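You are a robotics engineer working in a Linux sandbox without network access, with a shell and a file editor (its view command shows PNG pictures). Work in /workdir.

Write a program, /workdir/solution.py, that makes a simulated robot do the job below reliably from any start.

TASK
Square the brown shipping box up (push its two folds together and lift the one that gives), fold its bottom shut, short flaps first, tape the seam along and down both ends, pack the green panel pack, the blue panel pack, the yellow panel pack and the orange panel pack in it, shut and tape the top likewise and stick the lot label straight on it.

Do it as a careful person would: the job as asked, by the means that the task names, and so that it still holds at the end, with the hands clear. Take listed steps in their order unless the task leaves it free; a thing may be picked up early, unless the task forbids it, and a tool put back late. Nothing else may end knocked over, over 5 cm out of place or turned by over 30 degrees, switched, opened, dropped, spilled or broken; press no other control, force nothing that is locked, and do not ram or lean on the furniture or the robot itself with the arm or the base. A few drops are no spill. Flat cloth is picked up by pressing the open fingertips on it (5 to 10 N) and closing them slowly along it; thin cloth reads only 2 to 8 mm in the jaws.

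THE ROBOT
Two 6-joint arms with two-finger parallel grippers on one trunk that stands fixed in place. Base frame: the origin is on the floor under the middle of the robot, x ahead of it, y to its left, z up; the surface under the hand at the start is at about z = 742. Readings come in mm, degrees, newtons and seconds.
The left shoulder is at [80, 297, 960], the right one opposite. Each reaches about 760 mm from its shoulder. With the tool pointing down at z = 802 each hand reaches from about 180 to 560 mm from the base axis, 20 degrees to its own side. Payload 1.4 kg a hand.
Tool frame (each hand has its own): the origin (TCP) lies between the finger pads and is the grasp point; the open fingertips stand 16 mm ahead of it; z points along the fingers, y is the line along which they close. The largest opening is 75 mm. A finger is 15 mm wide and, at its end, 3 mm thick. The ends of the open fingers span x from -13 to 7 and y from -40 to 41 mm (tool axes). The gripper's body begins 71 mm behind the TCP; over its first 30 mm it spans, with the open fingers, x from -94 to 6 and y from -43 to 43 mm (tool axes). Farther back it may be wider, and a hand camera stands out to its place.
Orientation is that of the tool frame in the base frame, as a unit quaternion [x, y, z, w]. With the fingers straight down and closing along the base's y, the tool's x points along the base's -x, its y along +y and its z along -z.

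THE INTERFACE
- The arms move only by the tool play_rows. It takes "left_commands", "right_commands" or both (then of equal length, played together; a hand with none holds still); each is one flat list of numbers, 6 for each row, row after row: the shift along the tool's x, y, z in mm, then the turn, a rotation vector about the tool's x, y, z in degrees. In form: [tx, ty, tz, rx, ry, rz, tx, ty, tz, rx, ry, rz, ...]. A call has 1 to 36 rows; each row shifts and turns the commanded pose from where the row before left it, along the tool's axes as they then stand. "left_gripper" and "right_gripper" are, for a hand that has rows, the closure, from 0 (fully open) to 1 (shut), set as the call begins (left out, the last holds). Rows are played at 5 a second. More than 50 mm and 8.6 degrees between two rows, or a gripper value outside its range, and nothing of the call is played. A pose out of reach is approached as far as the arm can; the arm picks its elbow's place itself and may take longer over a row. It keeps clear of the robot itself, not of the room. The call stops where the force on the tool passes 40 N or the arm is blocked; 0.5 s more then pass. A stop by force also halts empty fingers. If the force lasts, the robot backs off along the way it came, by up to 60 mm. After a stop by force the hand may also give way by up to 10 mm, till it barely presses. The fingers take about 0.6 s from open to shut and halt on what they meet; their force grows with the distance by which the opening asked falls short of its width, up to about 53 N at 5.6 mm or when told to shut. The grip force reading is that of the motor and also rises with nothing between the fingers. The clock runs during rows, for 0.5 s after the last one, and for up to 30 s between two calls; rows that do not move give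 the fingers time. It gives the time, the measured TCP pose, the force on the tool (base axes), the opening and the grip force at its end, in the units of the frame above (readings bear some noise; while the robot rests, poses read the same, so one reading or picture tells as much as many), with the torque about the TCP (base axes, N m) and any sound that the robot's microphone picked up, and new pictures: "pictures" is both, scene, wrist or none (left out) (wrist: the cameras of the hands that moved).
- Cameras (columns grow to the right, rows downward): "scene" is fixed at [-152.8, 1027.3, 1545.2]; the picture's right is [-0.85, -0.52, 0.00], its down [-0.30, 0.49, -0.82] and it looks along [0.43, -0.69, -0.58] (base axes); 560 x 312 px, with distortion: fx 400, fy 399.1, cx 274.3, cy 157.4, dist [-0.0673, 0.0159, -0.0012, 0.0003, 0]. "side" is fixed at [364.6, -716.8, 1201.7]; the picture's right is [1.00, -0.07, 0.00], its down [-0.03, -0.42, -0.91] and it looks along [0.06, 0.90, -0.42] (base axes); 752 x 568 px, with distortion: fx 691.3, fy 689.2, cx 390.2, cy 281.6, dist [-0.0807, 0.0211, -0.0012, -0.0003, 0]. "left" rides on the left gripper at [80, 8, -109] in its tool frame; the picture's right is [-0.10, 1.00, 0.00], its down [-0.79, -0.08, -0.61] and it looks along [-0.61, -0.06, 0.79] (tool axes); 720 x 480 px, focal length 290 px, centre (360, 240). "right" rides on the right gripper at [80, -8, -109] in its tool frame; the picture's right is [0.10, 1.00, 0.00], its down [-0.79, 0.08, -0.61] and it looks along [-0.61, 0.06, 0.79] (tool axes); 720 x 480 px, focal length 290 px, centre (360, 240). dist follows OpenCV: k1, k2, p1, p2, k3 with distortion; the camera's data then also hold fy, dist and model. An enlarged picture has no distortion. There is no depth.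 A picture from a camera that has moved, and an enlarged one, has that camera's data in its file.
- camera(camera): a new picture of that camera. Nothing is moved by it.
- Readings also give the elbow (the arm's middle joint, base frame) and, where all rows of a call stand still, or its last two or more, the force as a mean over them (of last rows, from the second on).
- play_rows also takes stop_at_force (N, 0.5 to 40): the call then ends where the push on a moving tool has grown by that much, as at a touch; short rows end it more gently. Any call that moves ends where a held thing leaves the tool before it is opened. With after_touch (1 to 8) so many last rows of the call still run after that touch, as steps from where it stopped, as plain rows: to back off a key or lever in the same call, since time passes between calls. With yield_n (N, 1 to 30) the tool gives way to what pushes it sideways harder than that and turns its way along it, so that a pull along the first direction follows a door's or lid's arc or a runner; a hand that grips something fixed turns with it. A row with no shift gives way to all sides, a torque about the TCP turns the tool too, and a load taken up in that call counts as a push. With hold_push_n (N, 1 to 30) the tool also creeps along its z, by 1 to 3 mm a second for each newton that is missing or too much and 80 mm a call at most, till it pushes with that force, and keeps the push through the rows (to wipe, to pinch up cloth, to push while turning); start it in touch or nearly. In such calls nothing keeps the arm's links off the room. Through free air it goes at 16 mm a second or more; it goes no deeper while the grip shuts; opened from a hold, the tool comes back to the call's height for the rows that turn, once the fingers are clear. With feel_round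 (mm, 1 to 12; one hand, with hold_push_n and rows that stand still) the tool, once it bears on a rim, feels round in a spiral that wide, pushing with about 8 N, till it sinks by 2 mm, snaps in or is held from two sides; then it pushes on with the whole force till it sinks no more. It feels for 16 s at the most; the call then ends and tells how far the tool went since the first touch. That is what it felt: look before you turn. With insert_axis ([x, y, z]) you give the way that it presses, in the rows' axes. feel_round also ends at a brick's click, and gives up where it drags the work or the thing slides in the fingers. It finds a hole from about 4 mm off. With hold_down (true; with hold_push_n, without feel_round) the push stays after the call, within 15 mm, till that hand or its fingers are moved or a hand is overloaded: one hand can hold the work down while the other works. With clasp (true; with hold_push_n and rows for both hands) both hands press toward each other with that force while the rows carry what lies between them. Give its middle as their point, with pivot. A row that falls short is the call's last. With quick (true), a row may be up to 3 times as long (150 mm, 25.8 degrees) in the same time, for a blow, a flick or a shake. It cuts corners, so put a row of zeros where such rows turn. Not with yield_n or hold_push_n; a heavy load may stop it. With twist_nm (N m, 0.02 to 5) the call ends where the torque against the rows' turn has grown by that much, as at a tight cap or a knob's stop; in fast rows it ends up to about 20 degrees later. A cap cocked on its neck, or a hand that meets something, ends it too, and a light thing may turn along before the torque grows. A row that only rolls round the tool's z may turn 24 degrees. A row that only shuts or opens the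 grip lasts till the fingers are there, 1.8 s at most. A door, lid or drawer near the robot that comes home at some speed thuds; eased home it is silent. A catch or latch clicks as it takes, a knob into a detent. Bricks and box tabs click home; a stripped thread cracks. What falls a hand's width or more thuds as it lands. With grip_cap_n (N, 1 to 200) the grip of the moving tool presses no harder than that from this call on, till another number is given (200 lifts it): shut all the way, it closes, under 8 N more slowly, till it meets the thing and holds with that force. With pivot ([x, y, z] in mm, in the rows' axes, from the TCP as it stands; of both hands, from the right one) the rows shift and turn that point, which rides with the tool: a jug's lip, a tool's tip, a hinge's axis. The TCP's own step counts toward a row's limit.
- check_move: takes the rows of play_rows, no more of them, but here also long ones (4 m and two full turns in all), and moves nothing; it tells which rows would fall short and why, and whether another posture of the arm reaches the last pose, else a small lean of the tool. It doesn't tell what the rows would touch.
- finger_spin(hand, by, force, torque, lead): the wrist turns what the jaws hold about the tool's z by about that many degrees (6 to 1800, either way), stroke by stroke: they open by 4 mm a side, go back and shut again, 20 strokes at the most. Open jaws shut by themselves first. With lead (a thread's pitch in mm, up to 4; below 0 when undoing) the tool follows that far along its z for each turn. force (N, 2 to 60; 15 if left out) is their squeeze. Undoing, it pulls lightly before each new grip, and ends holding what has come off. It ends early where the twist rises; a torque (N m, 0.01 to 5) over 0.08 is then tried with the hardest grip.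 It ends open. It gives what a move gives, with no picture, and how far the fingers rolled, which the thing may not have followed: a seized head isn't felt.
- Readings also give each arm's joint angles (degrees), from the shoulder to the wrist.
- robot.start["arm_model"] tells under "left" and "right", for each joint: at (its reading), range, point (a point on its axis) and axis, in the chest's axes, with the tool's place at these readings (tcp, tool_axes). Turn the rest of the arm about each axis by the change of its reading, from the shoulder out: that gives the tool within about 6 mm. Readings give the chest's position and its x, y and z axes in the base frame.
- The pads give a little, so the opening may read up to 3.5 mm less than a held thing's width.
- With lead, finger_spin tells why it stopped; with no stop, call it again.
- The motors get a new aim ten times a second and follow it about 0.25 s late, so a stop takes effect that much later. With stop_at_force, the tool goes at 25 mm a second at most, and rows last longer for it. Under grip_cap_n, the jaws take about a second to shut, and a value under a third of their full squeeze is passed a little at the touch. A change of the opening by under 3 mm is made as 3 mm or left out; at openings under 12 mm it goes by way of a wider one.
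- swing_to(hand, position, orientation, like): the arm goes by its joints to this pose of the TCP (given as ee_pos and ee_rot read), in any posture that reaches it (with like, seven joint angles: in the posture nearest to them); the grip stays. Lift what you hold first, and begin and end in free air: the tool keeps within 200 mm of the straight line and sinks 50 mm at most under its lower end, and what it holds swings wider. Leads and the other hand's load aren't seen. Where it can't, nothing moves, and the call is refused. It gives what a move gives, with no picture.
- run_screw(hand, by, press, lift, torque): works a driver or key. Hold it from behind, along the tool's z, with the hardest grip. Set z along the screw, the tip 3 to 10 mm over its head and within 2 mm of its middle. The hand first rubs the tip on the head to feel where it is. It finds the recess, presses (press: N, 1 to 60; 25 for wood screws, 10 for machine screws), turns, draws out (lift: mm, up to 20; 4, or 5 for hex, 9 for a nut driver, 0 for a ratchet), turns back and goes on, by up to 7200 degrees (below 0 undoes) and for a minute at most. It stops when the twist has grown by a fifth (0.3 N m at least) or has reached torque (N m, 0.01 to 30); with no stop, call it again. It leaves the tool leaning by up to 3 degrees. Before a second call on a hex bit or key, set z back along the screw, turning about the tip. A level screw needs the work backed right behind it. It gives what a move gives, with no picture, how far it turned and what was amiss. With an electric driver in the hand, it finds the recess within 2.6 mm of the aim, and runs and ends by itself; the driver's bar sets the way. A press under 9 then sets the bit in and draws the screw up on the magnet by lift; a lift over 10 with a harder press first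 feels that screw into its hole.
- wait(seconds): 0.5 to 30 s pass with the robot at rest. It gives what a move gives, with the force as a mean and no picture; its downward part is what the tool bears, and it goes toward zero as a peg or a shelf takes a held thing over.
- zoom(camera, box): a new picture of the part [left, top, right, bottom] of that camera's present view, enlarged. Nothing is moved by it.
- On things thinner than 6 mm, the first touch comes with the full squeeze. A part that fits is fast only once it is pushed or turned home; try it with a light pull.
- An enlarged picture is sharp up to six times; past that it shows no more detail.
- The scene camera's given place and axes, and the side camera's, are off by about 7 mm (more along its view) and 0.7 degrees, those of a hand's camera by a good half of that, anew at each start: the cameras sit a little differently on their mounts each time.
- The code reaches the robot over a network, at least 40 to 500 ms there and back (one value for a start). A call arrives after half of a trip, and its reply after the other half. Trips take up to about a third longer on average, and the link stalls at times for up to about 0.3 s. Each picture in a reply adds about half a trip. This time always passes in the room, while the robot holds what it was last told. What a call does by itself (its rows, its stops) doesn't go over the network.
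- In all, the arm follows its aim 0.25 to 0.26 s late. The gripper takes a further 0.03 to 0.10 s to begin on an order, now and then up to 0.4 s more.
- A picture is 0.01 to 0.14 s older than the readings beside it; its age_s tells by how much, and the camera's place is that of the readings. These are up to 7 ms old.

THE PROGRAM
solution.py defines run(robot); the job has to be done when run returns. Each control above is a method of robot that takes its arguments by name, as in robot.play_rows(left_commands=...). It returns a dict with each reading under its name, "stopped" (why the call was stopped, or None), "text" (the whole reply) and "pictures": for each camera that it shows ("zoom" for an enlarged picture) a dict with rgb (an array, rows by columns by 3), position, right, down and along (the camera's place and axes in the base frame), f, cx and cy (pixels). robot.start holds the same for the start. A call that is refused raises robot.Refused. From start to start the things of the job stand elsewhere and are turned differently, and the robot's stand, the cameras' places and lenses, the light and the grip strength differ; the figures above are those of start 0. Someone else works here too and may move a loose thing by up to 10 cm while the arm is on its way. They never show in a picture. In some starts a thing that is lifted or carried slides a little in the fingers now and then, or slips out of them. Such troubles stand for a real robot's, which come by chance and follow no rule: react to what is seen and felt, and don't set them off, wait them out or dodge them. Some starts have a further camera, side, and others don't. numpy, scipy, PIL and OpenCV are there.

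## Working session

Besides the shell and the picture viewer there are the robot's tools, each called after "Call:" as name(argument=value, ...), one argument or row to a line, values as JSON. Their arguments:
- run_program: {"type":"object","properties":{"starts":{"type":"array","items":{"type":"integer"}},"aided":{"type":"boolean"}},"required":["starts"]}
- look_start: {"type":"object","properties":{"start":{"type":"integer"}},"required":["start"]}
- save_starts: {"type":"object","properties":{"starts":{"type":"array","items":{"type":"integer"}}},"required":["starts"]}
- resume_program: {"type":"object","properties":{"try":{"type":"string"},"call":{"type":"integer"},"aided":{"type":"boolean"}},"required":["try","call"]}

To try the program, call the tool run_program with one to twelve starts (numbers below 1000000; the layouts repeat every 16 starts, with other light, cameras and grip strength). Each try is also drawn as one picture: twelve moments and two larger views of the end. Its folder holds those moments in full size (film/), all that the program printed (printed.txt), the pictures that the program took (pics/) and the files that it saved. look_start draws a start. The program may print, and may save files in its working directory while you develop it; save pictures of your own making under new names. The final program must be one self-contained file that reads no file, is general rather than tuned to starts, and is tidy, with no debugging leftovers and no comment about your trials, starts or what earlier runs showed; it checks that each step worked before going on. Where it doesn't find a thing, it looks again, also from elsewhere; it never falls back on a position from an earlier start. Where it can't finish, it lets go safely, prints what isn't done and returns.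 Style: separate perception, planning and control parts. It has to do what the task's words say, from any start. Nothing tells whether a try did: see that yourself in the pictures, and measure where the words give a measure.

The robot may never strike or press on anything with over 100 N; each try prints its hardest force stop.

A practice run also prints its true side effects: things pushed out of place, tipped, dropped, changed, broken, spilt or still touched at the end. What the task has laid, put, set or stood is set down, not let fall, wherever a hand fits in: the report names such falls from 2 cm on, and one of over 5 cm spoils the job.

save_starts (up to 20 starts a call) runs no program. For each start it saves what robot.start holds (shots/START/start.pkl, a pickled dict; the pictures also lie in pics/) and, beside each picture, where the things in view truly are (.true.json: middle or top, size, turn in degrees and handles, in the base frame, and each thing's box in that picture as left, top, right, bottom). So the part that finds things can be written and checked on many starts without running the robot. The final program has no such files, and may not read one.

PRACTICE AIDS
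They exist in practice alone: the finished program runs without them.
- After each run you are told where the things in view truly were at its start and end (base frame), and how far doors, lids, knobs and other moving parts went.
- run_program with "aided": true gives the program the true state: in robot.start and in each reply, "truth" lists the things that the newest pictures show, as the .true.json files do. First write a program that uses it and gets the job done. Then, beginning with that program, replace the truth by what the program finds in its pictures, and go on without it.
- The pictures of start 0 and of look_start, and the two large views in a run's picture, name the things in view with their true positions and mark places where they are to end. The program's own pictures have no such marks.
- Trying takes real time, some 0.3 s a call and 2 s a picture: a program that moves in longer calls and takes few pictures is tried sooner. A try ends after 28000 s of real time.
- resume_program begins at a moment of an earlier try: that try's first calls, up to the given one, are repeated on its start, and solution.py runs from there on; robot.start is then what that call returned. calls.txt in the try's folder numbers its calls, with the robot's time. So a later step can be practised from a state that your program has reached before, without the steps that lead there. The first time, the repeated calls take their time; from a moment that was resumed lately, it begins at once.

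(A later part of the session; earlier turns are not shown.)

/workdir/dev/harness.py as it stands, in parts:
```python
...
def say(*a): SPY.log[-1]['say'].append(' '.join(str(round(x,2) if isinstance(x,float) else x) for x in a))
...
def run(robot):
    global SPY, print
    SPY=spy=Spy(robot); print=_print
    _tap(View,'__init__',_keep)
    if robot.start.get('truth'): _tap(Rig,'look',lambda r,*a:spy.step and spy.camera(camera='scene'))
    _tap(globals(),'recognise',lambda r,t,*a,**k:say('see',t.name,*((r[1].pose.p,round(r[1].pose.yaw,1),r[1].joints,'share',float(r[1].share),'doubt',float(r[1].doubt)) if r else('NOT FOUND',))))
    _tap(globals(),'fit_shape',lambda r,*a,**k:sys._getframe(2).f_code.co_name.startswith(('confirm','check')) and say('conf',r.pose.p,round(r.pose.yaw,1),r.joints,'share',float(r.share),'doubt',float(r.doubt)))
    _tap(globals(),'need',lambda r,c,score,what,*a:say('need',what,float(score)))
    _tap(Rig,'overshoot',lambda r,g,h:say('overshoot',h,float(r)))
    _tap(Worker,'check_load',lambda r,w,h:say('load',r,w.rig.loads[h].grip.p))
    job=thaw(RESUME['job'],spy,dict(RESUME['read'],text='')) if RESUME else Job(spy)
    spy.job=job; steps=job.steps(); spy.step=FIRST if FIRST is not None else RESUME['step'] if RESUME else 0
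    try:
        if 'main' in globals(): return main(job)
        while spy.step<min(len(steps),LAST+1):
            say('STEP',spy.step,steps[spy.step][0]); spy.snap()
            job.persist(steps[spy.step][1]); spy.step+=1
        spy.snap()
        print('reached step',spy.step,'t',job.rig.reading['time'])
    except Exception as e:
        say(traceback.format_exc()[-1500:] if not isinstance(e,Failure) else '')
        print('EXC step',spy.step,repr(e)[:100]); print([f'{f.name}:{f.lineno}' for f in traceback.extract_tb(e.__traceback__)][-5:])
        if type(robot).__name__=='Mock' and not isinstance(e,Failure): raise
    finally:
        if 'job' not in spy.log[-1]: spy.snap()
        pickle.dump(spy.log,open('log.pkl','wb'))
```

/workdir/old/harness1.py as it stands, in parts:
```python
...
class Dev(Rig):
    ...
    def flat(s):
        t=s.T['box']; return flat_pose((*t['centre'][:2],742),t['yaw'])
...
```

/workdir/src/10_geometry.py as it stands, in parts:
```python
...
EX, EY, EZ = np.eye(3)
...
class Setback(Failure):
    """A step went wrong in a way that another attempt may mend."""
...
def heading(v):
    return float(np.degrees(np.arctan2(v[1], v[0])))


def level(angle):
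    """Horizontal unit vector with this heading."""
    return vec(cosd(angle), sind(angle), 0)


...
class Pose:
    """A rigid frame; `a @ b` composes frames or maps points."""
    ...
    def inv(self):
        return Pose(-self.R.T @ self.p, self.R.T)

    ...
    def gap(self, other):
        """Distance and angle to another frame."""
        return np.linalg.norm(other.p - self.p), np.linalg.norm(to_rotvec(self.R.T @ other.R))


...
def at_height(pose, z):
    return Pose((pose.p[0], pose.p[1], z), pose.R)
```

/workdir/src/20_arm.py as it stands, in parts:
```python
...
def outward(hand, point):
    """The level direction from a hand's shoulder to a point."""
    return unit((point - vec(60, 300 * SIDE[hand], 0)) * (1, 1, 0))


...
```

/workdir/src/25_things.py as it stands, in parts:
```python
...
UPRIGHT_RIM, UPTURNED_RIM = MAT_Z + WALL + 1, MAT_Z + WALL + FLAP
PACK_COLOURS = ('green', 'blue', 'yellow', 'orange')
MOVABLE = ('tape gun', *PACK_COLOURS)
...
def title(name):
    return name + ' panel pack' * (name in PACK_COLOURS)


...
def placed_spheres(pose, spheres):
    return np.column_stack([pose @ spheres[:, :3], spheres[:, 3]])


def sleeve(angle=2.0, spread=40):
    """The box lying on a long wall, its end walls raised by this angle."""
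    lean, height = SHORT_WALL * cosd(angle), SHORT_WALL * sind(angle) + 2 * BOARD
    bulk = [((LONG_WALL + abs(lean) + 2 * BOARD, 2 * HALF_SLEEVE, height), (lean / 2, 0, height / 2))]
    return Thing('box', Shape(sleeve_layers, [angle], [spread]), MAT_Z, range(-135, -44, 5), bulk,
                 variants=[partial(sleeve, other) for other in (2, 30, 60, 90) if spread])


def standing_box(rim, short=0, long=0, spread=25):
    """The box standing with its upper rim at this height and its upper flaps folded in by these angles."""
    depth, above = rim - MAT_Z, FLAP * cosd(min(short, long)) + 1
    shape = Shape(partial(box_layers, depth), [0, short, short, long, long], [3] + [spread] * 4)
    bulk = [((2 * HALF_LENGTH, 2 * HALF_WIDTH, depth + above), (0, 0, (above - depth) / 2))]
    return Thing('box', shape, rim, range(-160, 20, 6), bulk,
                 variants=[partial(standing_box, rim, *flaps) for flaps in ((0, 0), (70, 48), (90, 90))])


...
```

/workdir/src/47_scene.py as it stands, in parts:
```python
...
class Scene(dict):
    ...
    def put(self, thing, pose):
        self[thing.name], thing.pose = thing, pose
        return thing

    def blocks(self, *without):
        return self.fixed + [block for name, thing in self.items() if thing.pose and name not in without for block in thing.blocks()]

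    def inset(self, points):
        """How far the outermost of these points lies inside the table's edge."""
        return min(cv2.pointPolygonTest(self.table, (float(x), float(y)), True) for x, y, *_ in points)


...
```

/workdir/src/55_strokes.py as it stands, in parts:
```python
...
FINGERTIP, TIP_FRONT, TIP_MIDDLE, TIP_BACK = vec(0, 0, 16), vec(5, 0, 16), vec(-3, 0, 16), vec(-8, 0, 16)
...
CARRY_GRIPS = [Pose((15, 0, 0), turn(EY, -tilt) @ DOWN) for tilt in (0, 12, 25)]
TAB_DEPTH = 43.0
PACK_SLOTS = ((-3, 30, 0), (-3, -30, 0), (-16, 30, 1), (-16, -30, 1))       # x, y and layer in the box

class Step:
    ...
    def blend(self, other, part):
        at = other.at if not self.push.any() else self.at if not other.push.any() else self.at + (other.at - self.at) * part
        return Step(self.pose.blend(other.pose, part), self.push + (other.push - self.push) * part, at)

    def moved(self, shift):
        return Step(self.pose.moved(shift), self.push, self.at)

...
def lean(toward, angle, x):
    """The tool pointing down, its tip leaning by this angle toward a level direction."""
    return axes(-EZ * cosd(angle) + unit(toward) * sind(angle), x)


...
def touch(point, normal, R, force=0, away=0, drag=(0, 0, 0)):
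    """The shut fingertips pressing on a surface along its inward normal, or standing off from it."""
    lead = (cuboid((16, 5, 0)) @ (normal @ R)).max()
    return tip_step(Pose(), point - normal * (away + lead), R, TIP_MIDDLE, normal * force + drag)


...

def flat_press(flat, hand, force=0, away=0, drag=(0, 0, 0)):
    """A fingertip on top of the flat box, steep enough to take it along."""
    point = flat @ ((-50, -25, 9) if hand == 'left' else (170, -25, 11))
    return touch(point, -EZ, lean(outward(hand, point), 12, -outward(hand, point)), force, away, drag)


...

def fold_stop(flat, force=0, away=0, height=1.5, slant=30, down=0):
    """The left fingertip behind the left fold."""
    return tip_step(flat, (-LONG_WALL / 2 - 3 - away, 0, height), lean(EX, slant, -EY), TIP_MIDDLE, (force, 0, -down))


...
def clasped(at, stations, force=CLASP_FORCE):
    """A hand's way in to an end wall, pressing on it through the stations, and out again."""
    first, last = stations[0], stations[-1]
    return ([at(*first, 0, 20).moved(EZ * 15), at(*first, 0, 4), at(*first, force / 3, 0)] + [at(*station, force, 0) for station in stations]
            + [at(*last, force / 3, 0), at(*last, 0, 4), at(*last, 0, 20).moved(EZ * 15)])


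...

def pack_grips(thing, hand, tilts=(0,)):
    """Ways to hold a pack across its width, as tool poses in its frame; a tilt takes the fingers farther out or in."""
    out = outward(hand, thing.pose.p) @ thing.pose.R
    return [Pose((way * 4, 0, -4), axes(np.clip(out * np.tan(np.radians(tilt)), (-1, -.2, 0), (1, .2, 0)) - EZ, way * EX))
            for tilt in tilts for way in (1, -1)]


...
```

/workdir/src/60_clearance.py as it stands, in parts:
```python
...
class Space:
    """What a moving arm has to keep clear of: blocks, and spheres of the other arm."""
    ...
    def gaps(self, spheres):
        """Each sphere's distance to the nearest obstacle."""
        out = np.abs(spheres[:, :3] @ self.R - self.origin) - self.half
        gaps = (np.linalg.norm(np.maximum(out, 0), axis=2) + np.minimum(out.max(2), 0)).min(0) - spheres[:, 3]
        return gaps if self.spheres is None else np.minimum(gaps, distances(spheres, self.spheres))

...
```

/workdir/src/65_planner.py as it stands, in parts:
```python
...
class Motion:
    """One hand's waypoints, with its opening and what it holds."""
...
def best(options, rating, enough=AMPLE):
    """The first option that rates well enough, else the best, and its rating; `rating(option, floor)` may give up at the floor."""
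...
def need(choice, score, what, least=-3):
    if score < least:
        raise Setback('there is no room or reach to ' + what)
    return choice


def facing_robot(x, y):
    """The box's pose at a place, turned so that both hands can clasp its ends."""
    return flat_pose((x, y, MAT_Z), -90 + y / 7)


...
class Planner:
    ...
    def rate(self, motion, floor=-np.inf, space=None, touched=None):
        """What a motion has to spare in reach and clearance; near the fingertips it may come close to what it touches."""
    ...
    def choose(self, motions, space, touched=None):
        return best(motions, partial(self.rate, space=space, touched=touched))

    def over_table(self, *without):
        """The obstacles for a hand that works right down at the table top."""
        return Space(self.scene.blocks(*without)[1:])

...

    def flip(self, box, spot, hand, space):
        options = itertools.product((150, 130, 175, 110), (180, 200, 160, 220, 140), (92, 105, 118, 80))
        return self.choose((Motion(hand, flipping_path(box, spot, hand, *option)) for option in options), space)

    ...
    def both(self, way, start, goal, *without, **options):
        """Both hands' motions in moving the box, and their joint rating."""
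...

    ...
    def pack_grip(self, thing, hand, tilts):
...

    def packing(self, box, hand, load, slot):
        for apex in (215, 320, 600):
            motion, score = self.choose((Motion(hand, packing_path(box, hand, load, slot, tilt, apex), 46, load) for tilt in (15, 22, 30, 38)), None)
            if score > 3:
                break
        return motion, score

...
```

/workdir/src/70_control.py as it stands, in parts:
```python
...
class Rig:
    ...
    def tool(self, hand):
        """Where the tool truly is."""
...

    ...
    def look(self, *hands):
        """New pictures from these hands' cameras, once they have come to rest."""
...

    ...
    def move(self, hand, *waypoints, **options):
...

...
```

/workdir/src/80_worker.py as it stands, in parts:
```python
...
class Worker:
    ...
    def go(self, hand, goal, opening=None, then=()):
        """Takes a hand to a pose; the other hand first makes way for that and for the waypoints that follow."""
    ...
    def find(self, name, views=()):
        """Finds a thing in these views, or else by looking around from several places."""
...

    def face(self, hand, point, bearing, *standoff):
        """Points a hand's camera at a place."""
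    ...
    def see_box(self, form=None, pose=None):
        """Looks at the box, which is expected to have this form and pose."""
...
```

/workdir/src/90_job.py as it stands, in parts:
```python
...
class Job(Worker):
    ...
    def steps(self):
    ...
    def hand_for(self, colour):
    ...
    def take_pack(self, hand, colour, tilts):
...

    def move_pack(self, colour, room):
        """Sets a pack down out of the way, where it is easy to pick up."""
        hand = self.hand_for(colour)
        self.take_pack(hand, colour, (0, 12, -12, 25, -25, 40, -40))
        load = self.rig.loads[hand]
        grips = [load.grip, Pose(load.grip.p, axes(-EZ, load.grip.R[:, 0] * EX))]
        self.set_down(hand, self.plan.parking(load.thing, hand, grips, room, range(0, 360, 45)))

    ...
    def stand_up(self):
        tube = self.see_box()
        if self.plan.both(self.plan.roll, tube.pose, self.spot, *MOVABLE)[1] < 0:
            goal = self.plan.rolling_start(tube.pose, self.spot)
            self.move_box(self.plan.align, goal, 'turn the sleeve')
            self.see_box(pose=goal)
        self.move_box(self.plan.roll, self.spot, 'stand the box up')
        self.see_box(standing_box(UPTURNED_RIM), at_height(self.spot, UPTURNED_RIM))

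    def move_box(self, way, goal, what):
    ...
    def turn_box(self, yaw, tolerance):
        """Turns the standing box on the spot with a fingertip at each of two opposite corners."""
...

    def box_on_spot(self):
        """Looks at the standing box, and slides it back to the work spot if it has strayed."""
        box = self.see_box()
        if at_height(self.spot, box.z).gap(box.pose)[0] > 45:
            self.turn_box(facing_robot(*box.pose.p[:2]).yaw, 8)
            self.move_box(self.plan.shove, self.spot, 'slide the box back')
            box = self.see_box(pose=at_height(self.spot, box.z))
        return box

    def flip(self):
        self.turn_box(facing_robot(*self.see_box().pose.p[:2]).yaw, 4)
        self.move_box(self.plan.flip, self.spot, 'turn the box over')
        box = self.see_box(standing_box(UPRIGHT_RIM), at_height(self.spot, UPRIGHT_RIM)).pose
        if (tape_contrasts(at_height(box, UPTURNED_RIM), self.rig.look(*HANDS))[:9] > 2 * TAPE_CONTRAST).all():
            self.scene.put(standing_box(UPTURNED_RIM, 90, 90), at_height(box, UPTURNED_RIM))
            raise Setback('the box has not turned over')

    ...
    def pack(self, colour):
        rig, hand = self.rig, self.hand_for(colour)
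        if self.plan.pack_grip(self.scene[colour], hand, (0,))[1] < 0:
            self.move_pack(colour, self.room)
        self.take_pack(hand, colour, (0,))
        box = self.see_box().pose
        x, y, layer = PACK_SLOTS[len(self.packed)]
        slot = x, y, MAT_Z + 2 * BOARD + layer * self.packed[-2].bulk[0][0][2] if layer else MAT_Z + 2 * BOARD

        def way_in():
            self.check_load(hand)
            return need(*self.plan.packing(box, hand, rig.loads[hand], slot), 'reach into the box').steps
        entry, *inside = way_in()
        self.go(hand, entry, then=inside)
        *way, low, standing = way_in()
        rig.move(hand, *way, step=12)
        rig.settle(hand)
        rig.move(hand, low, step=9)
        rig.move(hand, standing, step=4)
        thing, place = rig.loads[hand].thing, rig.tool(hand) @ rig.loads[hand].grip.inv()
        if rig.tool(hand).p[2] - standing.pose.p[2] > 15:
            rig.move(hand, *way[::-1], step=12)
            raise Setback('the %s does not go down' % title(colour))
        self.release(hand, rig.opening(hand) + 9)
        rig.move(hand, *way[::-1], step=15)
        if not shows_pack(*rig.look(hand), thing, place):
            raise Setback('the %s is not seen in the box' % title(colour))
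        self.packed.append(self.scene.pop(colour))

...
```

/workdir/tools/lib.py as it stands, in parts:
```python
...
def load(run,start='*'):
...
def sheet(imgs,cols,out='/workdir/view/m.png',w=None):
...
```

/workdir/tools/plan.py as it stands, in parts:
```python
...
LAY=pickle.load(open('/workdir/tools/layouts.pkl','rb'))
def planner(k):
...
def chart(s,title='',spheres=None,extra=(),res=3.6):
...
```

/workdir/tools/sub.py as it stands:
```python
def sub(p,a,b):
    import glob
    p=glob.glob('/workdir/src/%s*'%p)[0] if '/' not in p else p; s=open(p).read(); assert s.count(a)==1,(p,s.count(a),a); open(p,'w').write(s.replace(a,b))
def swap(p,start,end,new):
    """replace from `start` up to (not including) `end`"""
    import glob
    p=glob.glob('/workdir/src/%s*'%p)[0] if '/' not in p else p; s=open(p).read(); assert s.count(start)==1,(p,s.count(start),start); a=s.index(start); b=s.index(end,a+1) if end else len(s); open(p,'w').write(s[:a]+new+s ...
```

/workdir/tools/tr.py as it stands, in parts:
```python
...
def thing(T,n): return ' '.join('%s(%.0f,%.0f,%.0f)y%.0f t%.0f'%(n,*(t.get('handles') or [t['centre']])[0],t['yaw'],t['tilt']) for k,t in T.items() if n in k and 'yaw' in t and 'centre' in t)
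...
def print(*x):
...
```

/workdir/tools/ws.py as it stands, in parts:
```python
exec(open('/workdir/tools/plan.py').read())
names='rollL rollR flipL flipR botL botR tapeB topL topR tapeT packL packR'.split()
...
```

```bash
cd /workdir && cat >> tools/plan.py <<'E'
SPOTS={k:{a:(Pose(*b) if isinstance(b,tuple) else b) for a,b in v.items()} for i in '01' for k,v in pickle.load(open('/workdir/tools/spots%s.pkl'%i,'rb')).items()}
E
cat > tools/displaced.py <<'E'
exec(open('tools/plan.py').read())
rng=np.random.default_rng(0); ims=[]; tot={}; CASES=[]
for k in sorted(LAY):
    P=planner(k); s=P.scene; S=SPOTS[k]; flat=s['box'].pose
    for state,(form,pose) in dict(flat=(sleeve(),flat),tube=(sleeve(88),S['goal']@Pose(EX*S['shift'])),standing=(standing_box(UPRIGHT_RIM),at_height(S['spot'],UPRIGHT_RIM))).items():
        s.put(form,pose)
        for c in PACK_COLOURS:
            home=s[c].pose
            for i in range(3):
                for _ in range(50):
                    p=home.moved(level(rng.uniform(0,360))*rng.uniform(40,100)); sp=placed_spheres(p,s[c].spheres)
                    if s.inset(sp)>10 and Space(s.blocks(c)[1:]).gaps(sp).min()>3: break
                else: continue
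                s[c].pose=p; hand='left' if p.p[1]>S['spot'].p[1] else 'right'
                sc=P.pack_grip(s[c],hand,(0,12,-12,25,-25,40,-40))[1]
                tot.setdefault(state,[]).append(sc)
                if sc<-3:
                    ims.append(chart(s,'%d %s %s %.0f'%(k,state,c,sc),res=5)); CASES.append((k,state,c,p.p,p.R))
            s[c].pose=home
for st,v in tot.items(): v=np.array(v); print(st,len(v),(v<-10).mean(),(v<-3).mean())
pickle.dump(CASES,open('/workdir/tools/displaced.pkl','wb'))
sheet(ims[::max(1,len(ims)//30)][:30],5)
E
time python3 tools/displaced.py
```

```text
flat 192 0.005208333333333333 0.041666666666666664
tube 192 0.052083333333333336 0.11979166666666667
standing 192 0.0625 0.10416666666666667
real	0m8.856s
user	0m8.825s
sys	0m0.063s
```

View /workdir/view/m.png

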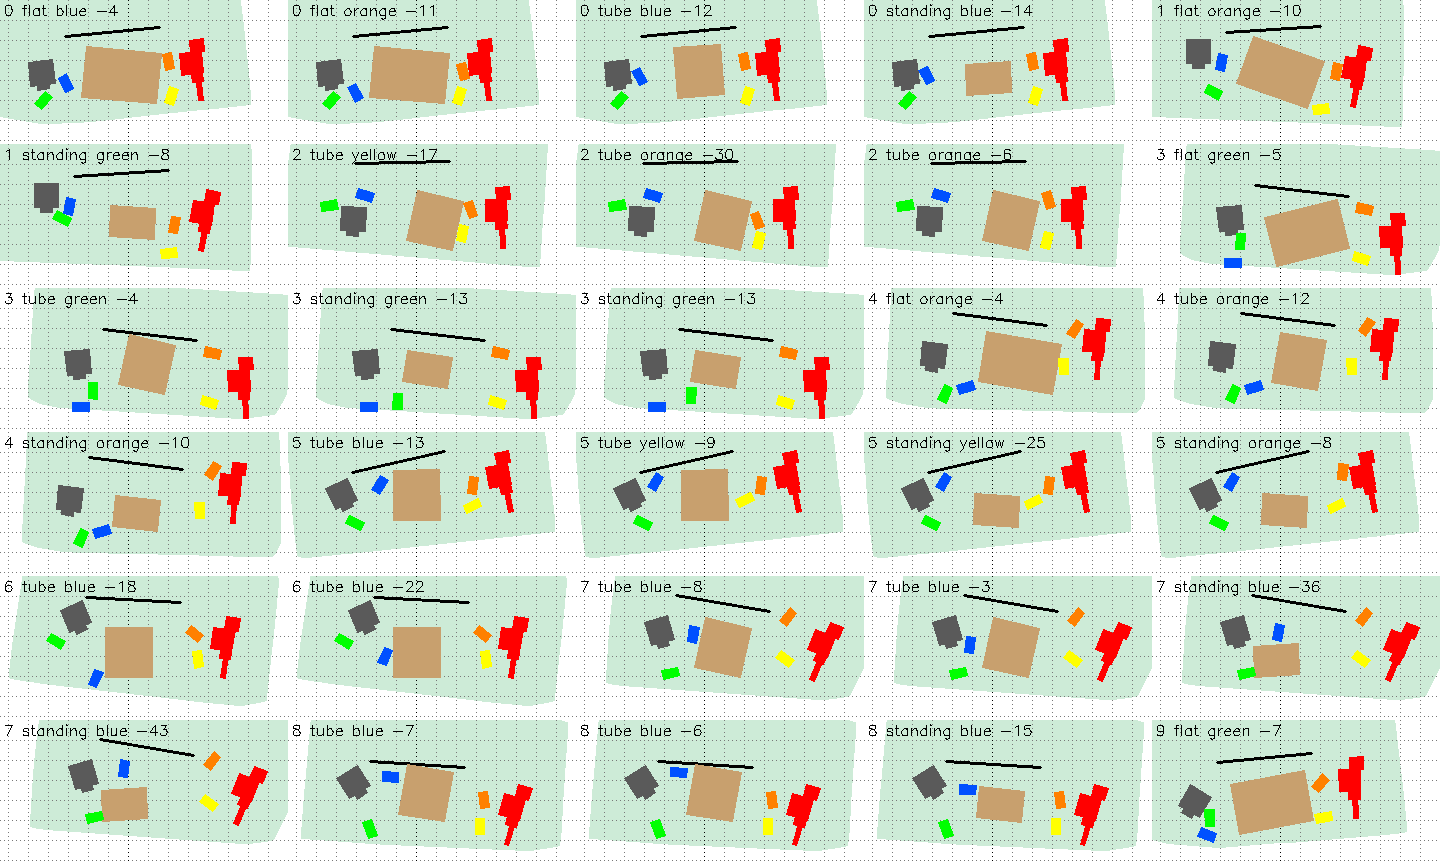

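```bash
cd /workdir && cat > /tmp/e.py <<'E'
exec(open('tools/sub.py').read())
swap('55','def flat_press(','def fold_stop(','''def drawing_path(start, goal, point, R, force):
    """A steep fingertip's way down onto a point of a thing's top, over the table with it, and off."""
    def at(part, force=0, away=0, drag=(0, 0, 0)):
        return touch(start.blend(goal, part) @ point, -EZ, R, force, away, drag)
    way = goal @ point - start @ point
    drag = way / (np.linalg.norm(way) + 10) * force * .45
    return [at(0, 0, 40), at(0), at(0, force)] + [at(part, force, 0, drag) for part in (0, .5, 1)] + [at(1, force), at(1), at(1, 0, 40)]


def dragging_path(flat, goal, hand):
    """One hand's part in drawing the flat box over the table."""
    point = (-50, -25, 9) if hand == 'left' else (170, -25, 11)
    out = outward(hand, flat.blend(goal, .5) @ point)
    return drawing_path(flat, goal, point, lean(out, 12, -out), 8)


''')
sub('55','def pack_grips(thing, hand, tilts=(0,)):','def pack_grips(thing, hand, tilts):')
sub('55',"TAB_DEPTH = 43.0\n","UPRIGHT, ANY_TILT = (0,), (0, 12, -12, 25, -25, 40, -40)\nTAB_DEPTH = 43.0\n")
sub('65','''    def packing(self''','''    def freeing(self, thing, hand):
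        """A place near a hemmed-in pack where it can be gripped, and a fingertip's motion that draws it there."""
        space = self.over_table(thing.name)

        def rating(pose, floor):
            passed = np.vstack([placed_spheres(thing.pose.blend(pose, part), thing.spheres) for part in (.5, 1)])
            score = min(self.scene.inset(passed) - 10, space.gaps(passed).min() + 10)
            grips = pack_grips(thing, hand, ANY_TILT) if score > floor else ()
            return min(score, best(grips, partial(self.gripping, thing, pose, hand), 10)[1])
        goal = best((thing.pose.moved(level(bearing) * way) for way in (30, 55, 80, 110) for bearing in range(0, 360, 30)), rating, 10)[0]
        leans = [lean(level(a), 15, level(b)) for a in range(0, 360, 60) for b in range(0, 360, 45)]
        motions = (Motion(hand, drawing_path(thing.pose, goal, EX * x, R, 5)) for x in (0, -20, 20) for R in leans)
        return goal, need(*self.choose(motions, space), 'draw the %s clear' % title(thing.name), -8)

    def packing(self''')
swap('90',"    def move_pack(","        load = self.rig.loads[hand]",'''    def free_pack(self, hand, colour):
        """Draws a pack away from whatever keeps the fingers from closing round it."""
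        goal, motion = self.plan.freeing(self.scene[colour], hand)
        self.go(hand, motion.steps[0], 0)
        self.rig.move(hand, *motion.steps[1:], step=6)
        self.scene[colour].pose = goal
        self.face(hand, goal.p, heading(outward(hand, goal.p)), 230, 62)
        self.find(colour, self.rig.look(hand))

    def move_pack(self, colour, room):
        """Sets a pack down out of the way, where it is easy to pick up."""
        hand = self.hand_for(colour)
        if self.plan.pack_grip(self.scene[colour], hand, ANY_TILT)[1] < -7:
            self.free_pack(hand, colour)
        self.take_pack(hand, colour, ANY_TILT)
''')
sub('90',"hand, (0,))[1] < 0:","hand, UPRIGHT)[1] < 0:")
sub('90',"self.take_pack(hand, colour, (0,))","self.take_pack(hand, colour, UPRIGHT)")
sub('90',"""        self.see_box(standing_box(UPTURNED_RIM), at_height(self.spot, UPTURNED_RIM))
""","""        standing = standing_box(UPTURNED_RIM, spread=6, variants=[partial(sleeve, 88)])
        if self.see_box(standing, at_height(self.spot, UPTURNED_RIM)) is not standing:
            raise Setback('the box has not stood up')
        self.scene.put(standing_box(UPTURNED_RIM), standing.pose)
""")
sub('25',"def standing_box(rim, short=0, long=0, spread=25):","def standing_box(rim, short=0, long=0, spread=25, variants=None):")
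sub('25',"variants=[partial(standing_box,","variants=variants or [partial(standing_box,")
sub('55',"return ([at(*first, 0, 20).moved(EZ * 15), at","return ([at(*first, 0, 20), at")
sub('55',"at(*last, 0, 20).moved(EZ * 15)])","at(*last, 0, 20)])")
sub('90',"""        self.turn_box(facing_robot(*self.see_box().pose.p[:2]).yaw, 4)
        self.move_box(""","""        self.turn_box(facing_robot(*self.see_box().pose.p[:2]).yaw, 4)
        if self.plan.both(self.plan.flip, self.scene['box'].pose, self.spot, *MOVABLE)[1] < 0:
            self.slide_box_back()
        self.move_box(""")
swap('90',"    def box_on_spot(","    def flip(",'''    def slide_box_back(self):
        self.turn_box(facing_robot(*self.scene['box'].pose.p[:2]).yaw, 8)
        self.move_box(self.plan.shove, self.spot, 'slide the box back')
        return self.see_box(pose=at_height(self.spot, self.scene['box'].z))

    def box_on_spot(self):
        """Looks at the standing box, and slides it back to the work spot if it has strayed."""
        box = self.see_box()
        return self.slide_box_back() if at_height(self.spot, box.z).gap(box.pose)[0] > 45 else box

''')
E
python3 /tmp/e.py; grep -n "spread=" src/*.py | cut -c1-140; cat > /tmp/a.py <<'E'
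exec(open('tools/plan.py').read())
for k,state,c,p,R in pickle.load(open('tools/displaced.pkl','rb')):
    P=planner(k); s=P.scene; S=SPOTS[k]
    form,pose=dict(flat=(sleeve(),s['box'].pose),tube=(sleeve(88),S['goal']@Pose(EX*S['shift'])),standing=(standing_box(UPRIGHT_RIM),at_height(S['spot'],UPRIGHT_RIM)))[state]
    s.put(form,pose); s[c].pose=Pose(p,R); hand='left' if p[1]>S['spot'].p[1] else 'right'
    sc=P.pack_grip(s[c],hand,ANY_TILT)[1]
    if sc>-7: continue
    t=time.time()
    try:
        goal,m=P.freeing(s[c],hand); s[c].pose=goal; print(k,state,c,round(sc),'->',goal.p-p,round(P.pack_grip(s[c],hand,ANY_TILT)[1]),round(P.rate(m,space=P.over_table(c))),'%.1fs'%(time.time()-t))
    except Setback as e: print(k,state,c,round(sc),e)
E
python3 /tmp/a.py
```

```text
src/25_things.py:82:def sleeve(angle=2.0, spread=40):
src/25_things.py:90:def standing_box(rim, short=0, long=0, spread=25, variants=None):
src/45_fitting.py:40:def fit_shape(shape, views, guess, spread=ON_TABLE, scales=(25, 15, 8, 5, 3, 2, 1.5, 1.5), tolerance=3):
src/47_scene.py:14:        super().__init__((thing.name, thing) for thing in (sleeve(spread=0), tape_gun(), lot_label(), *map(pack, PACK_COL
src/90_job.py:163:        standing = standing_box(UPTURNED_RIM, spread=6, variants=[partial(sleeve, 88)])
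0 flat orange -11 -> [15. 26.  0.] 12 20 0.1s
0 tube blue -12 -> [-15. -26.   0.] 5 20 0.1s
0 standing blue -14 -> [-15. -26.   0.] 4 20 0.1s
1 flat orange -10 -> [15. 26.  0.] 12 20 0.1s
1 standing green -8 -> [-15.  26.   0.] 7 20 0.2s
2 tube yellow -17 -> [-15. -26.   0.] 10 11 0.6s
2 tube orange -30 -> [  0. -30.   0.] -1 20 0.5s
3 standing green -13 -> [69.3 40.   0. ] 8 20 0.7s
3 standing green -13 -> [40.  69.3  0. ] 10 20 0.6s
4 tube orange -12 -> [15. 26.  0.] 9 20 0.1s
4 standing orange -10 -> [26. 15.  0.] 11 20 0.1s
5 tube blue -13 -> [15. 26.  0.] 7 20 0.1s
5 tube yellow -9 -> [-15. -26.   0.] 17 20 0.2s
5 standing yellow -25 -> [-27.5 -47.6   0. ] 20 20 0.3s
5 standing orange -8 -> [26. 15.  0.] 5 20 0.1s
6 tube blue -18 -> [47.6 27.5  0. ] 10 20 0.2s
6 tube blue -22 -> [15. 26.  0.] -2 20 0.2s
7 tube blue -8 -> [26. 15.  0.] 11 20 0.3s
7 standing blue -36 there is no room or reach to draw the blue panel pack clear
7 standing blue -43 there is no room or reach to draw the blue panel pack clear
8 tube blue -7 -> [26. 15.  0.] 9 20 0.1s
8 standing blue -15 -> [30.  0.  0.] 9 20 0.2s
9 flat green -7 -> [  0. -30.   0.] 9 20 0.1s
9 tube blue -10 -> [-26. -15.   0.] 9 20 0.2s
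9 standing orange -21 -> [-27.5 -47.6   0. ] 18 20 0.3s
10 tube green -20 -> [ 0. 30.  0.] 1 20 0.2s
10 standing blue -21 -> [-27.5 -47.6   0. ] 10 19 0.3s
10 standing yellow -35 -> [-27.5 -47.6   0. ] 6 20 0.3s
11 tube green -10 -> [26. 15.  0.] 11 10 0.2s
11 standing yellow -8 -> [15. 26.  0.] 15 20 0.1s
12 standing yellow -21 -> [  0. -30.   0.] 3 20 0.3s
14 tube green -12 -> [15. 26.  0.] 8 20 0.1s
```

```bash
cd /workdir; ./build.py 75_84:110 last=2
```

```text
resume 075_start84 call 110 step 2
```

```bash
cd /workdir && cat build.py; python3 tools/tr.py 075 84 108 116 -a | cut -c1-160
```

```text
#!/usr/bin/env python3
# build.py final | [RUN_START:CALL | RUN_START@STEP ...] [first=N] [last=N] [extra files]
import sys,glob,pickle,os
src=''.join(open(f).read() for f in sorted(glob.glob('/workdir/src/*.py')))
out=os.environ.get('OUT','/workdir/solution.py')
if sys.argv[1:]!=['final']:
    opt=dict(first=None,last=99); R=None; extra=''
    for a in sys.argv[1:]:
        if '=' in a: opt[a.split('=')[0]]=int(a.split('=')[1])
        elif a.endswith('.py'): extra+=open(a).read()
        else:
            run,k=a.replace('@',':').split(':'); run,_,st=run.partition('_'); d=glob.glob(f'/workdir/runs/{int(run):03d}_start{st or "*"}')[0]
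            log=pickle.load(open(d+'/log.pkl','rb'))
            e=[x for x in log if (any(s.startswith(f'STEP {k} ') for s in x['say']) or x is log[-1] if '@' in a else x['n']==int(k))][0]
            R=dict(n=e['n'],truth=e['truth'],job=e['job'],step=e['step'],read={k:v for k,v in e.items() if k.startswith(('left','right','time','stopped'))})
            print('resume',os.path.basename(d),'call',e['n'],'step',e['step'])
    src+='\nimport pickle\nRESUME=pickle.loads(%r)\nFIRST,LAST=%r,%r\n'%(pickle.dumps(R),opt['first'],opt['last'])+open('/workdir/dev/harness.py').read()+extra
compile(src,'solution.py','exec'); open(out,'w').write(src)
108 269s move_pack>take_pack>take L   box(434,-64,744)y-97 t0 w86 B1/-0/0/0 T-0/-0/0/-0
       PRINT Trying again: the grip on the blue panel pack missed.
109 271s move_box>make_room>recover LR   
       need grip the blue panel pack 13.17 | need reach the blue panel pack 20.0
110 272s take>go>travel L   
111 273s take_pack>take>look L   
112 273s move_pack>take_pack>take    
       see blue [357.1 119.2 780.4] 125.7 [] share 1.0 doubt 1.27 | PRINT Trying again: there is no room or reach to grip the blue panel pack.
113 278s move_box>make_room>recover LR   
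       PRINT Trying again: there is no room or reach to grip the blue panel pack.
114 280s move_box>make_room>recover LR   
       PRINT Trying again: there is no room or reach to grip the blue panel pack.
115 282s move_box>make_room>recover LR   
       PRINT Trying again: there is no room or reach to grip the blue panel pack.
116 284s move_box>make_room>recover LR   
       PRINT Trying again: there is no room or reach to grip the blue panel pack.
```

```bash
cd /workdir && sed -i "s/^    spy.job=job; steps=job.steps();/    job.rig.last=dict.fromkeys(HANDS); spy.job=job; steps=job.steps();/" dev/harness.py && ./build.py 75_84:113 last=2
```

```text
resume 075_start84 call 113 step 2
```

Call:
resume_program(
  try="075_start84",
  call=113,
  aided=true,
)

```text
start 84: the program ran to its end; ended at 623 s after 143 calls; force stops 0; side effects: none; picture: runs/079_start84/film.png
truly, at the start (base frame, mm): brown shipping box middle [442.0, -61.0, 744.0], turned -100.0 degrees; green panel pack middle [276.0, 236.0, 760.0], turned 158.0 degrees; brown shipping box inside top [398.0, -53.0, 820.0], turned -100.0 degrees; blue panel pack middle [307.0, 132.0, 761.0], turned 107.0 degrees; yellow panel pack middle [411.0, -356.0, 761.0], turned -177.0 degrees; orange panel pack middle [556.0, -378.0, 761.0], turned -34.0 degrees; lot label middle [433.0, 298.0, 815.0], turned -97.0 degrees; brown shipping box back bottom flap middle [328.0, -193.0, 753.0], turned to 0.0 degrees (shut 90.0, open 0.0); brown shipping box right bottom flap middle [326.0, -228.0, 746.0], turned to -0.0 degrees (shut 90.0, open 0.0); brown shipping box back wall middle [416.0, -209.0, 753.0], turned to 178.0 degrees (shut 90.0, open 0.0); brown shipping box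 front bottom flap middle [354.0, -46.0, 744.0], turned to 0.0 degrees (shut 90.0, open 0.0); brown shipping box left bottom flap middle [365.0, -12.0, 750.0], turned to 0.0 degrees (shut 90.0, open 0.0); label feeder middle [471.0, 294.0, 777.0], turned -97.0 degrees; brown shipping box left wall middle [448.0, -27.0, 750.0], turned to 2.0 degrees (shut 90.0, open 0.0); brown shipping box back top flap middle [503.0, -224.0, 753.0], turned to 0.0 degrees (shut 90.0, open 0.0); brown shipping box front top flap middle [529.0, -77.0, 744.0], turned to 0.0 degrees (shut 90.0, open 0.0)
truly, at the end (base frame, mm): brown shipping box middle [431.0, -73.0, 744.0], turned -100.0 degrees; green panel pack middle [276.0, 236.0, 760.0], turned 158.0 degrees; brown shipping box inside top [387.0, -65.0, 820.0], turned -100.0 degrees; blue panel pack middle [484.0, 142.0, 760.0], turned 159.0 degrees; yellow panel pack middle [360.0, -398.0, 760.0], turned 162.0 degrees; orange panel pack middle [556.0, -378.0, 761.0], turned -34.0 degrees; lot label middle [433.0, 298.0, 815.0], turned -97.0 degrees; brown shipping box back bottom flap middle [340.0, -83.0, 895.0], turned to 0.0 degrees (shut 90.0, open 0.0); brown shipping box back wall middle [427.0, -98.0, 895.0], turned to 99.8 degrees (shut 90.0, open 0.0); brown shipping box left bottom flap middle [364.0, 38.0, 820.0], turned to 1.3 degrees (shut 90.0, open 0.0); brown shipping box left wall middle [448.0, 25.0, 820.0], turned to 80.2 degrees (shut 90.0, open 0.0); brown shipping box right bottom flap middle [327.0, -180.0, 819.0], turned to 1.3 degrees (shut 90.0, open 0.0); brown shipping box back top flap middle [515.0, -112.0, 895.0], turned to -0.0 degrees (shut 90.0, open 0.0); brown shipping box right wall middle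 [411.0, -195.0, 819.0], turned to 80.2 degrees (shut 90.0, open 0.0); brown shipping box right top flap middle [494.0, -210.0, 819.0], turned to -0.0 degrees (shut 90.0, open 0.0); brown shipping box left top flap middle [532.0, 11.0, 820.0], turned to -0.0 degrees (shut 90.0, open 0.0)
truly, parts that move: brown shipping box back bottom flap turns from 90 (shut) to 0 (open) degrees: 0 at the start, 0 to 0 on the way, 0 at the end; brown shipping box right bottom flap turns from 90 (shut) to 0 (open) degrees: -0 at the start, -0 to 1.3 on the way, 1.3 at the end; brown shipping box back wall turns from 90 (shut) to 0 (open) degrees: 178 at the start, 45 to 178 on the way, 99.8 at the end; brown shipping box front bottom flap turns from 90 (shut) to 0 (open) degrees: 0 at the start, 0 to 0.1 on the way, 0.1 at the end; brown shipping box left bottom flap turns from 90 (shut) to 0 (open) degrees: 0 at the start, 0 to 1.3 on the way, 1.3 at the end; brown shipping box left wall turns from 90 (shut) to 0 (open) degrees: 2 at the start, 2 to 135 on the way, 80.2 at the end; brown shipping box back top flap turns from 90 (shut) to 0 (open) degrees: 0 at the start, 0 to 0 on the way, -0 at the end; brown shipping box front top flap turns from 90 (shut) to 0 (open) degrees: 0 at the start, 0 to 0 on the way, 0 at the end
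[122] Trying again: there is no room or reach to grip the blue panel pack.
[129] Trying again: there is no room or reach to grip the blue panel pack.
[136] Trying again: there is no room or reach to grip the blue panel pack.
[142] Trying again: there is no room or reach to grip the blue panel pack.
[149] Trying again: there is no room or reach to grip the blue panel pack.
[155] Trying again: there is no room or reach to grip the blue panel pack.
[165] Trying again: there is no room or reach to grip the blue panel pack.
[171] Trying again: there is no room or reach to grip the blue panel pack.
[177] Trying again: there is no room or reach to grip the blue panel pack.
[183] Trying again: there is no room or reach to grip the blue panel pack.
[189] Trying again: there is no room or reach to grip the blue panel pack.
[195] Trying again: there is no room or reach to grip the blue panel pack.
[205] Trying again: there is no room or reach to grip the blue panel pack.
[241] Trying again: no free way for the left arm.
[246] Trying again: no free way for the left arm.
[251] Trying again: no free way for the left arm.
[256] EXC step 2 Setback('no free way for the left arm')
[256] ['move_box:2182', 'perform:1886', 'go:1878', 'travel:1807', 'find_route:1320']
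```

```bash
cd /workdir && python3 tools/tr.py 079 84 113 200 -t blue | cut -c1-200
```

```text
113 278s __init__    blue(359,122,761)y125 t2
       STEP 2 stand it bottom up
117 282s stand_up>see_box>watch_box    
       see box [431.5 -65.4 740. ] -96.4 [86.4] share 0.89 doubt 0.7
       need turn the sleeve 5.05
       need draw the blue panel pack clear 20.0
119 296s make_room>move_pack>free_pack L   blue(363,122,761)y129 t2
122 299s make_room>move_pack>free_pack    
       see blue [360.3 121.6 780.6] 129.3 [] share 1.0 doubt 1.25 | PRINT Trying again: there is no room or reach to grip the blue panel pack.
123 302s move_box>make_room>recover LR   
       need draw the blue panel pack clear 20.0
126 313s make_room>move_pack>free_pack L   blue(361,121,761)y127 t2
129 316s make_room>move_pack>free_pack    
       see blue [358.2 120.4 780.5] 127.5 [] share 0.98 doubt 1.26 | PRINT Trying again: there is no room or reach to grip the blue panel pack.
130 319s move_box>make_room>recover LR   
       need draw the blue panel pack clear 20.0
133 330s make_room>move_pack>free_pack L   blue(359,120,761)y126 t2
136 335s make_room>move_pack>free_pack    
       see blue [356.5 119.2 780.5] 126.3 [] share 0.98 doubt 1.29 | PRINT Trying again: there is no room or reach to grip the blue panel pack.
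137 338s move_box>make_room>recover LR   
       need draw the blue panel pack clear 20.0
139 348s make_room>move_pack>free_pack L   blue(365,121,761)y132 t2
142 350s make_room>move_pack>free_pack    
       see blue [362.2 120.7 780.5] 132.8 [] share 0.96 doubt 1.27 | PRINT Trying again: there is no room or reach to grip the blue panel pack.
143 354s move_box>make_room>recover LR   
       need draw the blue panel pack clear 20.0
146 365s make_room>move_pack>free_pack L   blue(363,120,761)y131 t2
149 369s make_room>move_pack>free_pack    
       see blue [361.1 119.2 780.5] 131.4 [] share 0.96 doubt 1.27 | PRINT Trying again: there is no room or reach to grip the blue panel pack.
150 372s move_box>make_room>recover LR   
       need draw the blue panel pack clear 20.0
152 382s make_room>move_pack>free_pack L   blue(363,120,761)y132 t2
155 384s make_room>move_pack>free_pack    
       see blue [361.2 119.2 780.5] 132.7 [] share 0.98 doubt 1.27 | PRINT Trying again: there is no room or reach to grip the blue panel pack.
160 392s stand_up>see_box>watch_box    
       see box [431.5 -65.3 739.9] -96.3 [86.6] share 0.9 doubt 0.69
       need turn the sleeve 5.03
       need draw the blue panel pack clear 20.0
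162 406s make_room>move_pack>free_pack L   blue(362,120,761)y133 t2
165 409s make_room>move_pack>free_pack    
       see blue [359.5 118.9 780.5] 133.1 [] share 1.0 doubt 1.25 | PRINT Trying again: there is no room or reach to grip the blue panel pack.
166 412s move_box>make_room>recover LR   
       need draw the blue panel pack clear 20.0
168 422s make_room>move_pack>free_pack L   blue(360,119,761)y132 t2
171 425s make_room>move_pack>free_pack    
       see blue [358.1 118.6 780.5] 132.9 [] share 1.0 doubt 1.23 | PRINT Trying again: there is no room or reach to grip the blue panel pack.
172 428s move_box>make_room>recover LR   
       need draw the blue panel pack clear 20.0
174 438s make_room>move_pack>free_pack L   blue(360,118,761)y133 t2
177 440s make_room>move_pack>free_pack    
       see blue [357.8 117.5 780.5] 133.8 [] share 0.98 doubt 1.27 | PRINT Trying again: there is no room or reach to grip the blue panel pack.
178 444s move_box>make_room>recover LR   
       need draw the blue panel pack clear 20.0
180 453s make_room>move_pack>free_pack L   blue(360,118,761)y135 t2
183 456s make_room>move_pack>free_pack    
       see blue [357.6 117.2 780.5] 135.8 [] share 1.0 doubt 1.25 | PRINT Trying again: there is no room or reach to grip the blue panel pack.
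184 460s move_box>make_room>recover LR   
       need draw the blue panel pack clear 20.0
186 469s make_room>move_pack>free_pack L   blue(360,118,761)y136 t2
189 472s make_room>move_pack>free_pack    
       see blue [357.6 117.2 780.6] 137.0 [] share 0.96 doubt 1.26 | PRINT Trying again: there is no room or reach to grip the blue panel pack.
190 475s move_box>make_room>recover LR   
       need draw the blue panel pack clear 20.0
192 485s make_room>move_pack>free_pack L   blue(358,117,761)y135 t2
195 488s make_room>move_pack>free_pack    
       see blue [355.5 116.  780.4] 135.4 [] share 0.96 doubt 1.27 | PRINT Trying again: there is no room or reach to grip the blue panel pack.
200 495s stand_up>see_box>watch_box    
       see box [432.3 -65.4 739.6] -96.4 [86.8] share 0.87 doubt 0.59
       need turn the sleeve 5.05
       need draw the blue panel pack clear 20.0
```

```bash
cd /workdir && python3 tools/tr.py 079 84 200 246 -t box,blue | cut -c1-200; cat > dev/x1.py <<'E'
def main(job):
    rig=job.rig; hand='left'
    for force in (5,2.5):
        goal, motion = job.plan.freeing(job.scene['blue'], hand)
        t=job.scene['blue']; R=motion.steps[0].pose.R
        steps=drawing_path(t.pose,goal,t.pose.inv()@(motion.steps[1].pose@TIP_MIDDLE)*EX,R,force)
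        say(t.pose.p,goal.p,R[:,2]*10,R[:,0]*10)
        job.go(hand,steps[0],0)
        for st in steps[1:]:
            rig.move(hand,st,step=6); SPY.camera(camera='scene'); say('tip',rig.tool(hand)@TIP_MIDDLE,'want',st.pose@TIP_MIDDLE,rig.tool(hand).R[:,2]*10,rig.force(hand))
        job.face(hand, goal.p, heading(outward(hand, goal.p)), 230, 62); job.find('blue',rig.look(hand))
E
./build.py 75_84:113 dev/x1.py
```

```text
200 495s stand_up>see_box>watch_box    box(434,-64,744)y-97 t0 w86 B1/-0/0/0 T-0/-0/0/-0 blue(358,117,761)y135 t2
       see box [432.3 -65.4 739.6] -96.4 [86.8] share 0.87 doubt 0.59
       need turn the sleeve 5.05
       need draw the blue panel pack clear 20.0
202 509s make_room>move_pack>free_pack L   box(434,-64,744)y-97 t0 w86 B1/-0/0/0 T-0/-0/0/-0 blue(359,117,761)y137 t2
205 512s make_room>move_pack>free_pack    
       see blue [356.9 116.7 780.5] 137.2 [] share 0.96 doubt 1.29 | PRINT Trying again: there is no room or reach to grip the blue panel pack.
206 516s move_box>make_room>recover LR   
       need draw the blue panel pack clear 20.0
208 526s make_room>move_pack>free_pack L   box(434,-64,744)y-97 t0 w86 B1/-0/0/0 T-0/-0/0/-0 blue(360,136,761)y140 t1
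211 530s make_room>move_pack>free_pack    
       see blue [358.  135.3 780.5] 140.4 [] share 1.0 doubt 1.25 | need grip the blue panel pack 0.63
214 535s move_pack>take_pack>take    
       see blue [359.1 134.7 780.5] 140.6 [] share 1.0 doubt 1.75
220 547s take_pack>take>grip L   box(434,-64,744)y-97 t0 w86 B1/-0/0/0 T-0/-0/0/-0 blue(361,137,761)y140 t2
221 549s move_pack>take_pack>take L   box(434,-64,744)y-97 t0 w86 B1/-0/0/0 T-0/-0/0/-0 blue(360,140,806)y140 t7
       need put the blue panel pack aside 20.0
222 552s set_down>go>travel L   box(434,-64,744)y-97 t0 w86 B1/-0/0/0 T-0/-0/0/-0 blue(478,141,812)y159 t7
224 553s move_pack>set_down>check_load    
       load True [ 2.6  0.7 -1.4]
225 556s make_room>move_pack>set_down L   box(434,-64,744)y-97 t0 w86 B1/-0/0/0 T-0/-0/0/-0 blue(483,140,771)y159 t7
226 557s make_room>move_pack>set_down L   box(434,-64,744)y-97 t0 w86 B1/-0/0/0 T-0/-0/0/-0 blue(483,139,763)y159 t7
228 560s set_down>release>grip L   box(434,-64,744)y-97 t0 w86 B1/-0/0/0 T-0/-0/0/-0 blue(484,142,760)y159 t0
231 563s make_room>move_pack>set_down    
       see blue [481.  140.9 778.5] 159.3 [] share 0.96 doubt 1.38
236 573s move_box>perform>confirm_box    
       conf [428.7 -66.  743.7] -95.8 [87.3] share 0.89 doubt 0.74
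237 579s stand_up>move_box>perform LR   box(431,-73,744)y-100 t0 w80 B1/1/0/0 T-0/-0/0/-0 blue(484,142,760)y159 t0
241 587s stand_up>see_box>watch_box    
       see box [430.8 -72.3 739.2] -99.4 [79.9] share 0.84 doubt 0.44
       need stand the box up 8.37
       PRINT Trying again: no free way for the left arm.
246 599s stand_up>see_box>watch_box    
       see box [430.1 -71.6 739.7] -99.3 [80.] share 0.82 doubt 0.46
       need stand the box up 7.75
       PRINT Trying again: no free way for the left arm.
resume 075_start84 call 113 step 2
```

Call:
resume_program(
  try="075_start84",
  call=113,
  aided=true,
)

```text
start 84: the program ran to its end; ended at 329 s after 41 calls; force stops 0; side effects: none; picture: runs/080_start84/film.png
truly, at the start (base frame, mm): brown shipping box middle [442.0, -61.0, 744.0], turned -100.0 degrees; green panel pack middle [276.0, 236.0, 760.0], turned 158.0 degrees; brown shipping box inside top [398.0, -53.0, 820.0], turned -100.0 degrees; blue panel pack middle [307.0, 132.0, 761.0], turned 107.0 degrees; yellow panel pack middle [411.0, -356.0, 761.0], turned -177.0 degrees; orange panel pack middle [556.0, -378.0, 761.0], turned -34.0 degrees; lot label middle [433.0, 298.0, 815.0], turned -97.0 degrees; brown shipping box back bottom flap middle [328.0, -193.0, 753.0], turned to 0.0 degrees (shut 90.0, open 0.0); brown shipping box right bottom flap middle [326.0, -228.0, 746.0], turned to -0.0 degrees (shut 90.0, open 0.0); brown shipping box back wall middle [416.0, -209.0, 753.0], turned to 178.0 degrees (shut 90.0, open 0.0); brown shipping box front bottom flap middle [354.0, -46.0, 744.0], turned to 0.0 degrees (shut 90.0, open 0.0); brown shipping box left bottom flap middle [365.0, -12.0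, 750.0], turned to 0.0 degrees (shut 90.0, open 0.0); label feeder middle [471.0, 294.0, 777.0], turned -97.0 degrees; brown shipping box left wall middle [448.0, -27.0, 750.0], turned to 2.0 degrees (shut 90.0, open 0.0); brown shipping box back top flap middle [503.0, -224.0, 753.0], turned to 0.0 degrees (shut 90.0, open 0.0); brown shipping box front top flap middle [529.0, -77.0, 744.0], turned to 0.0 degrees (shut 90.0, open 0.0)
truly, at the end (base frame, mm): brown shipping box middle [434.0, -64.0, 744.0], turned -97.0 degrees; green panel pack middle [276.0, 236.0, 760.0], turned 158.0 degrees; blue panel pack middle [361.0, 122.0, 761.0], turned 128.0 degrees; yellow panel pack middle [360.0, -398.0, 760.0], turned 162.0 degrees; orange panel pack middle [556.0, -378.0, 761.0], turned -34.0 degrees; lot label middle [433.0, 298.0, 815.0], turned -97.0 degrees; brown shipping box left bottom flap middle [363.0, 52.0, 821.0], turned to 1.3 degrees (shut 90.0, open 0.0); brown shipping box left wall middle [448.0, 42.0, 821.0], turned to 86.5 degrees (shut 90.0, open 0.0); brown shipping box left top flap middle [532.0, 31.0, 821.0], turned to -0.0 degrees (shut 90.0, open 0.0); brown shipping box back bottom flap middle [345.0, -62.0, 897.0], turned to 0.0 degrees (shut 90.0, open 0.0); label feeder middle [471.0, 294.0, 777.0], turned -97.0 degrees; brown shipping box back wall middle [433.0, -73.0, 897.0], turned to 93.5 degrees (shut 90.0, open 0.0); brown shipping box front bottom flap middle [346.0, -53.0, 744.0], turned to 0.1 degrees (shut 90.0, open 0.0); brown shipping box back top flap middle [521.0, -85.0, 897.0], turned to -0.0 degrees (shut 90.0, open 0.0); brown shipping box right bottom flap middle [334.0, -169.0, 820.0], turned to -0.0 degrees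 (shut 90.0, open 0.0); brown shipping box right wall middle [419.0, -180.0, 820.0], turned to 86.5 degrees (shut 90.0, open 0.0)
truly, parts that move: brown shipping box back bottom flap turns from 90 (shut) to 0 (open) degrees: 0 at the start, 0 to 0 on the way, 0 at the end; brown shipping box right bottom flap turns from 90 (shut) to 0 (open) degrees: -0 at the start, -0 to -0 on the way, -0 at the end; brown shipping box back wall turns from 90 (shut) to 0 (open) degrees: 178 at the start, 93.5 to 178 on the way, 93.5 at the end; brown shipping box front bottom flap turns from 90 (shut) to 0 (open) degrees: 0 at the start, 0 to 0.1 on the way, 0.1 at the end; brown shipping box left bottom flap turns from 90 (shut) to 0 (open) degrees: 0 at the start, 0 to 1.3 on the way, 1.3 at the end; brown shipping box left wall turns from 90 (shut) to 0 (open) degrees: 2 at the start, 2 to 86.5 on the way, 86.5 at the end; brown shipping box back top flap turns from 90 (shut) to 0 (open) degrees: 0 at the start, 0 to 0 on the way, -0 at the end; brown shipping box front top flap turns from 90 (shut) to 0 (open) degrees: 0 at the start, 0 to 0 on the way, 0 at the end
```

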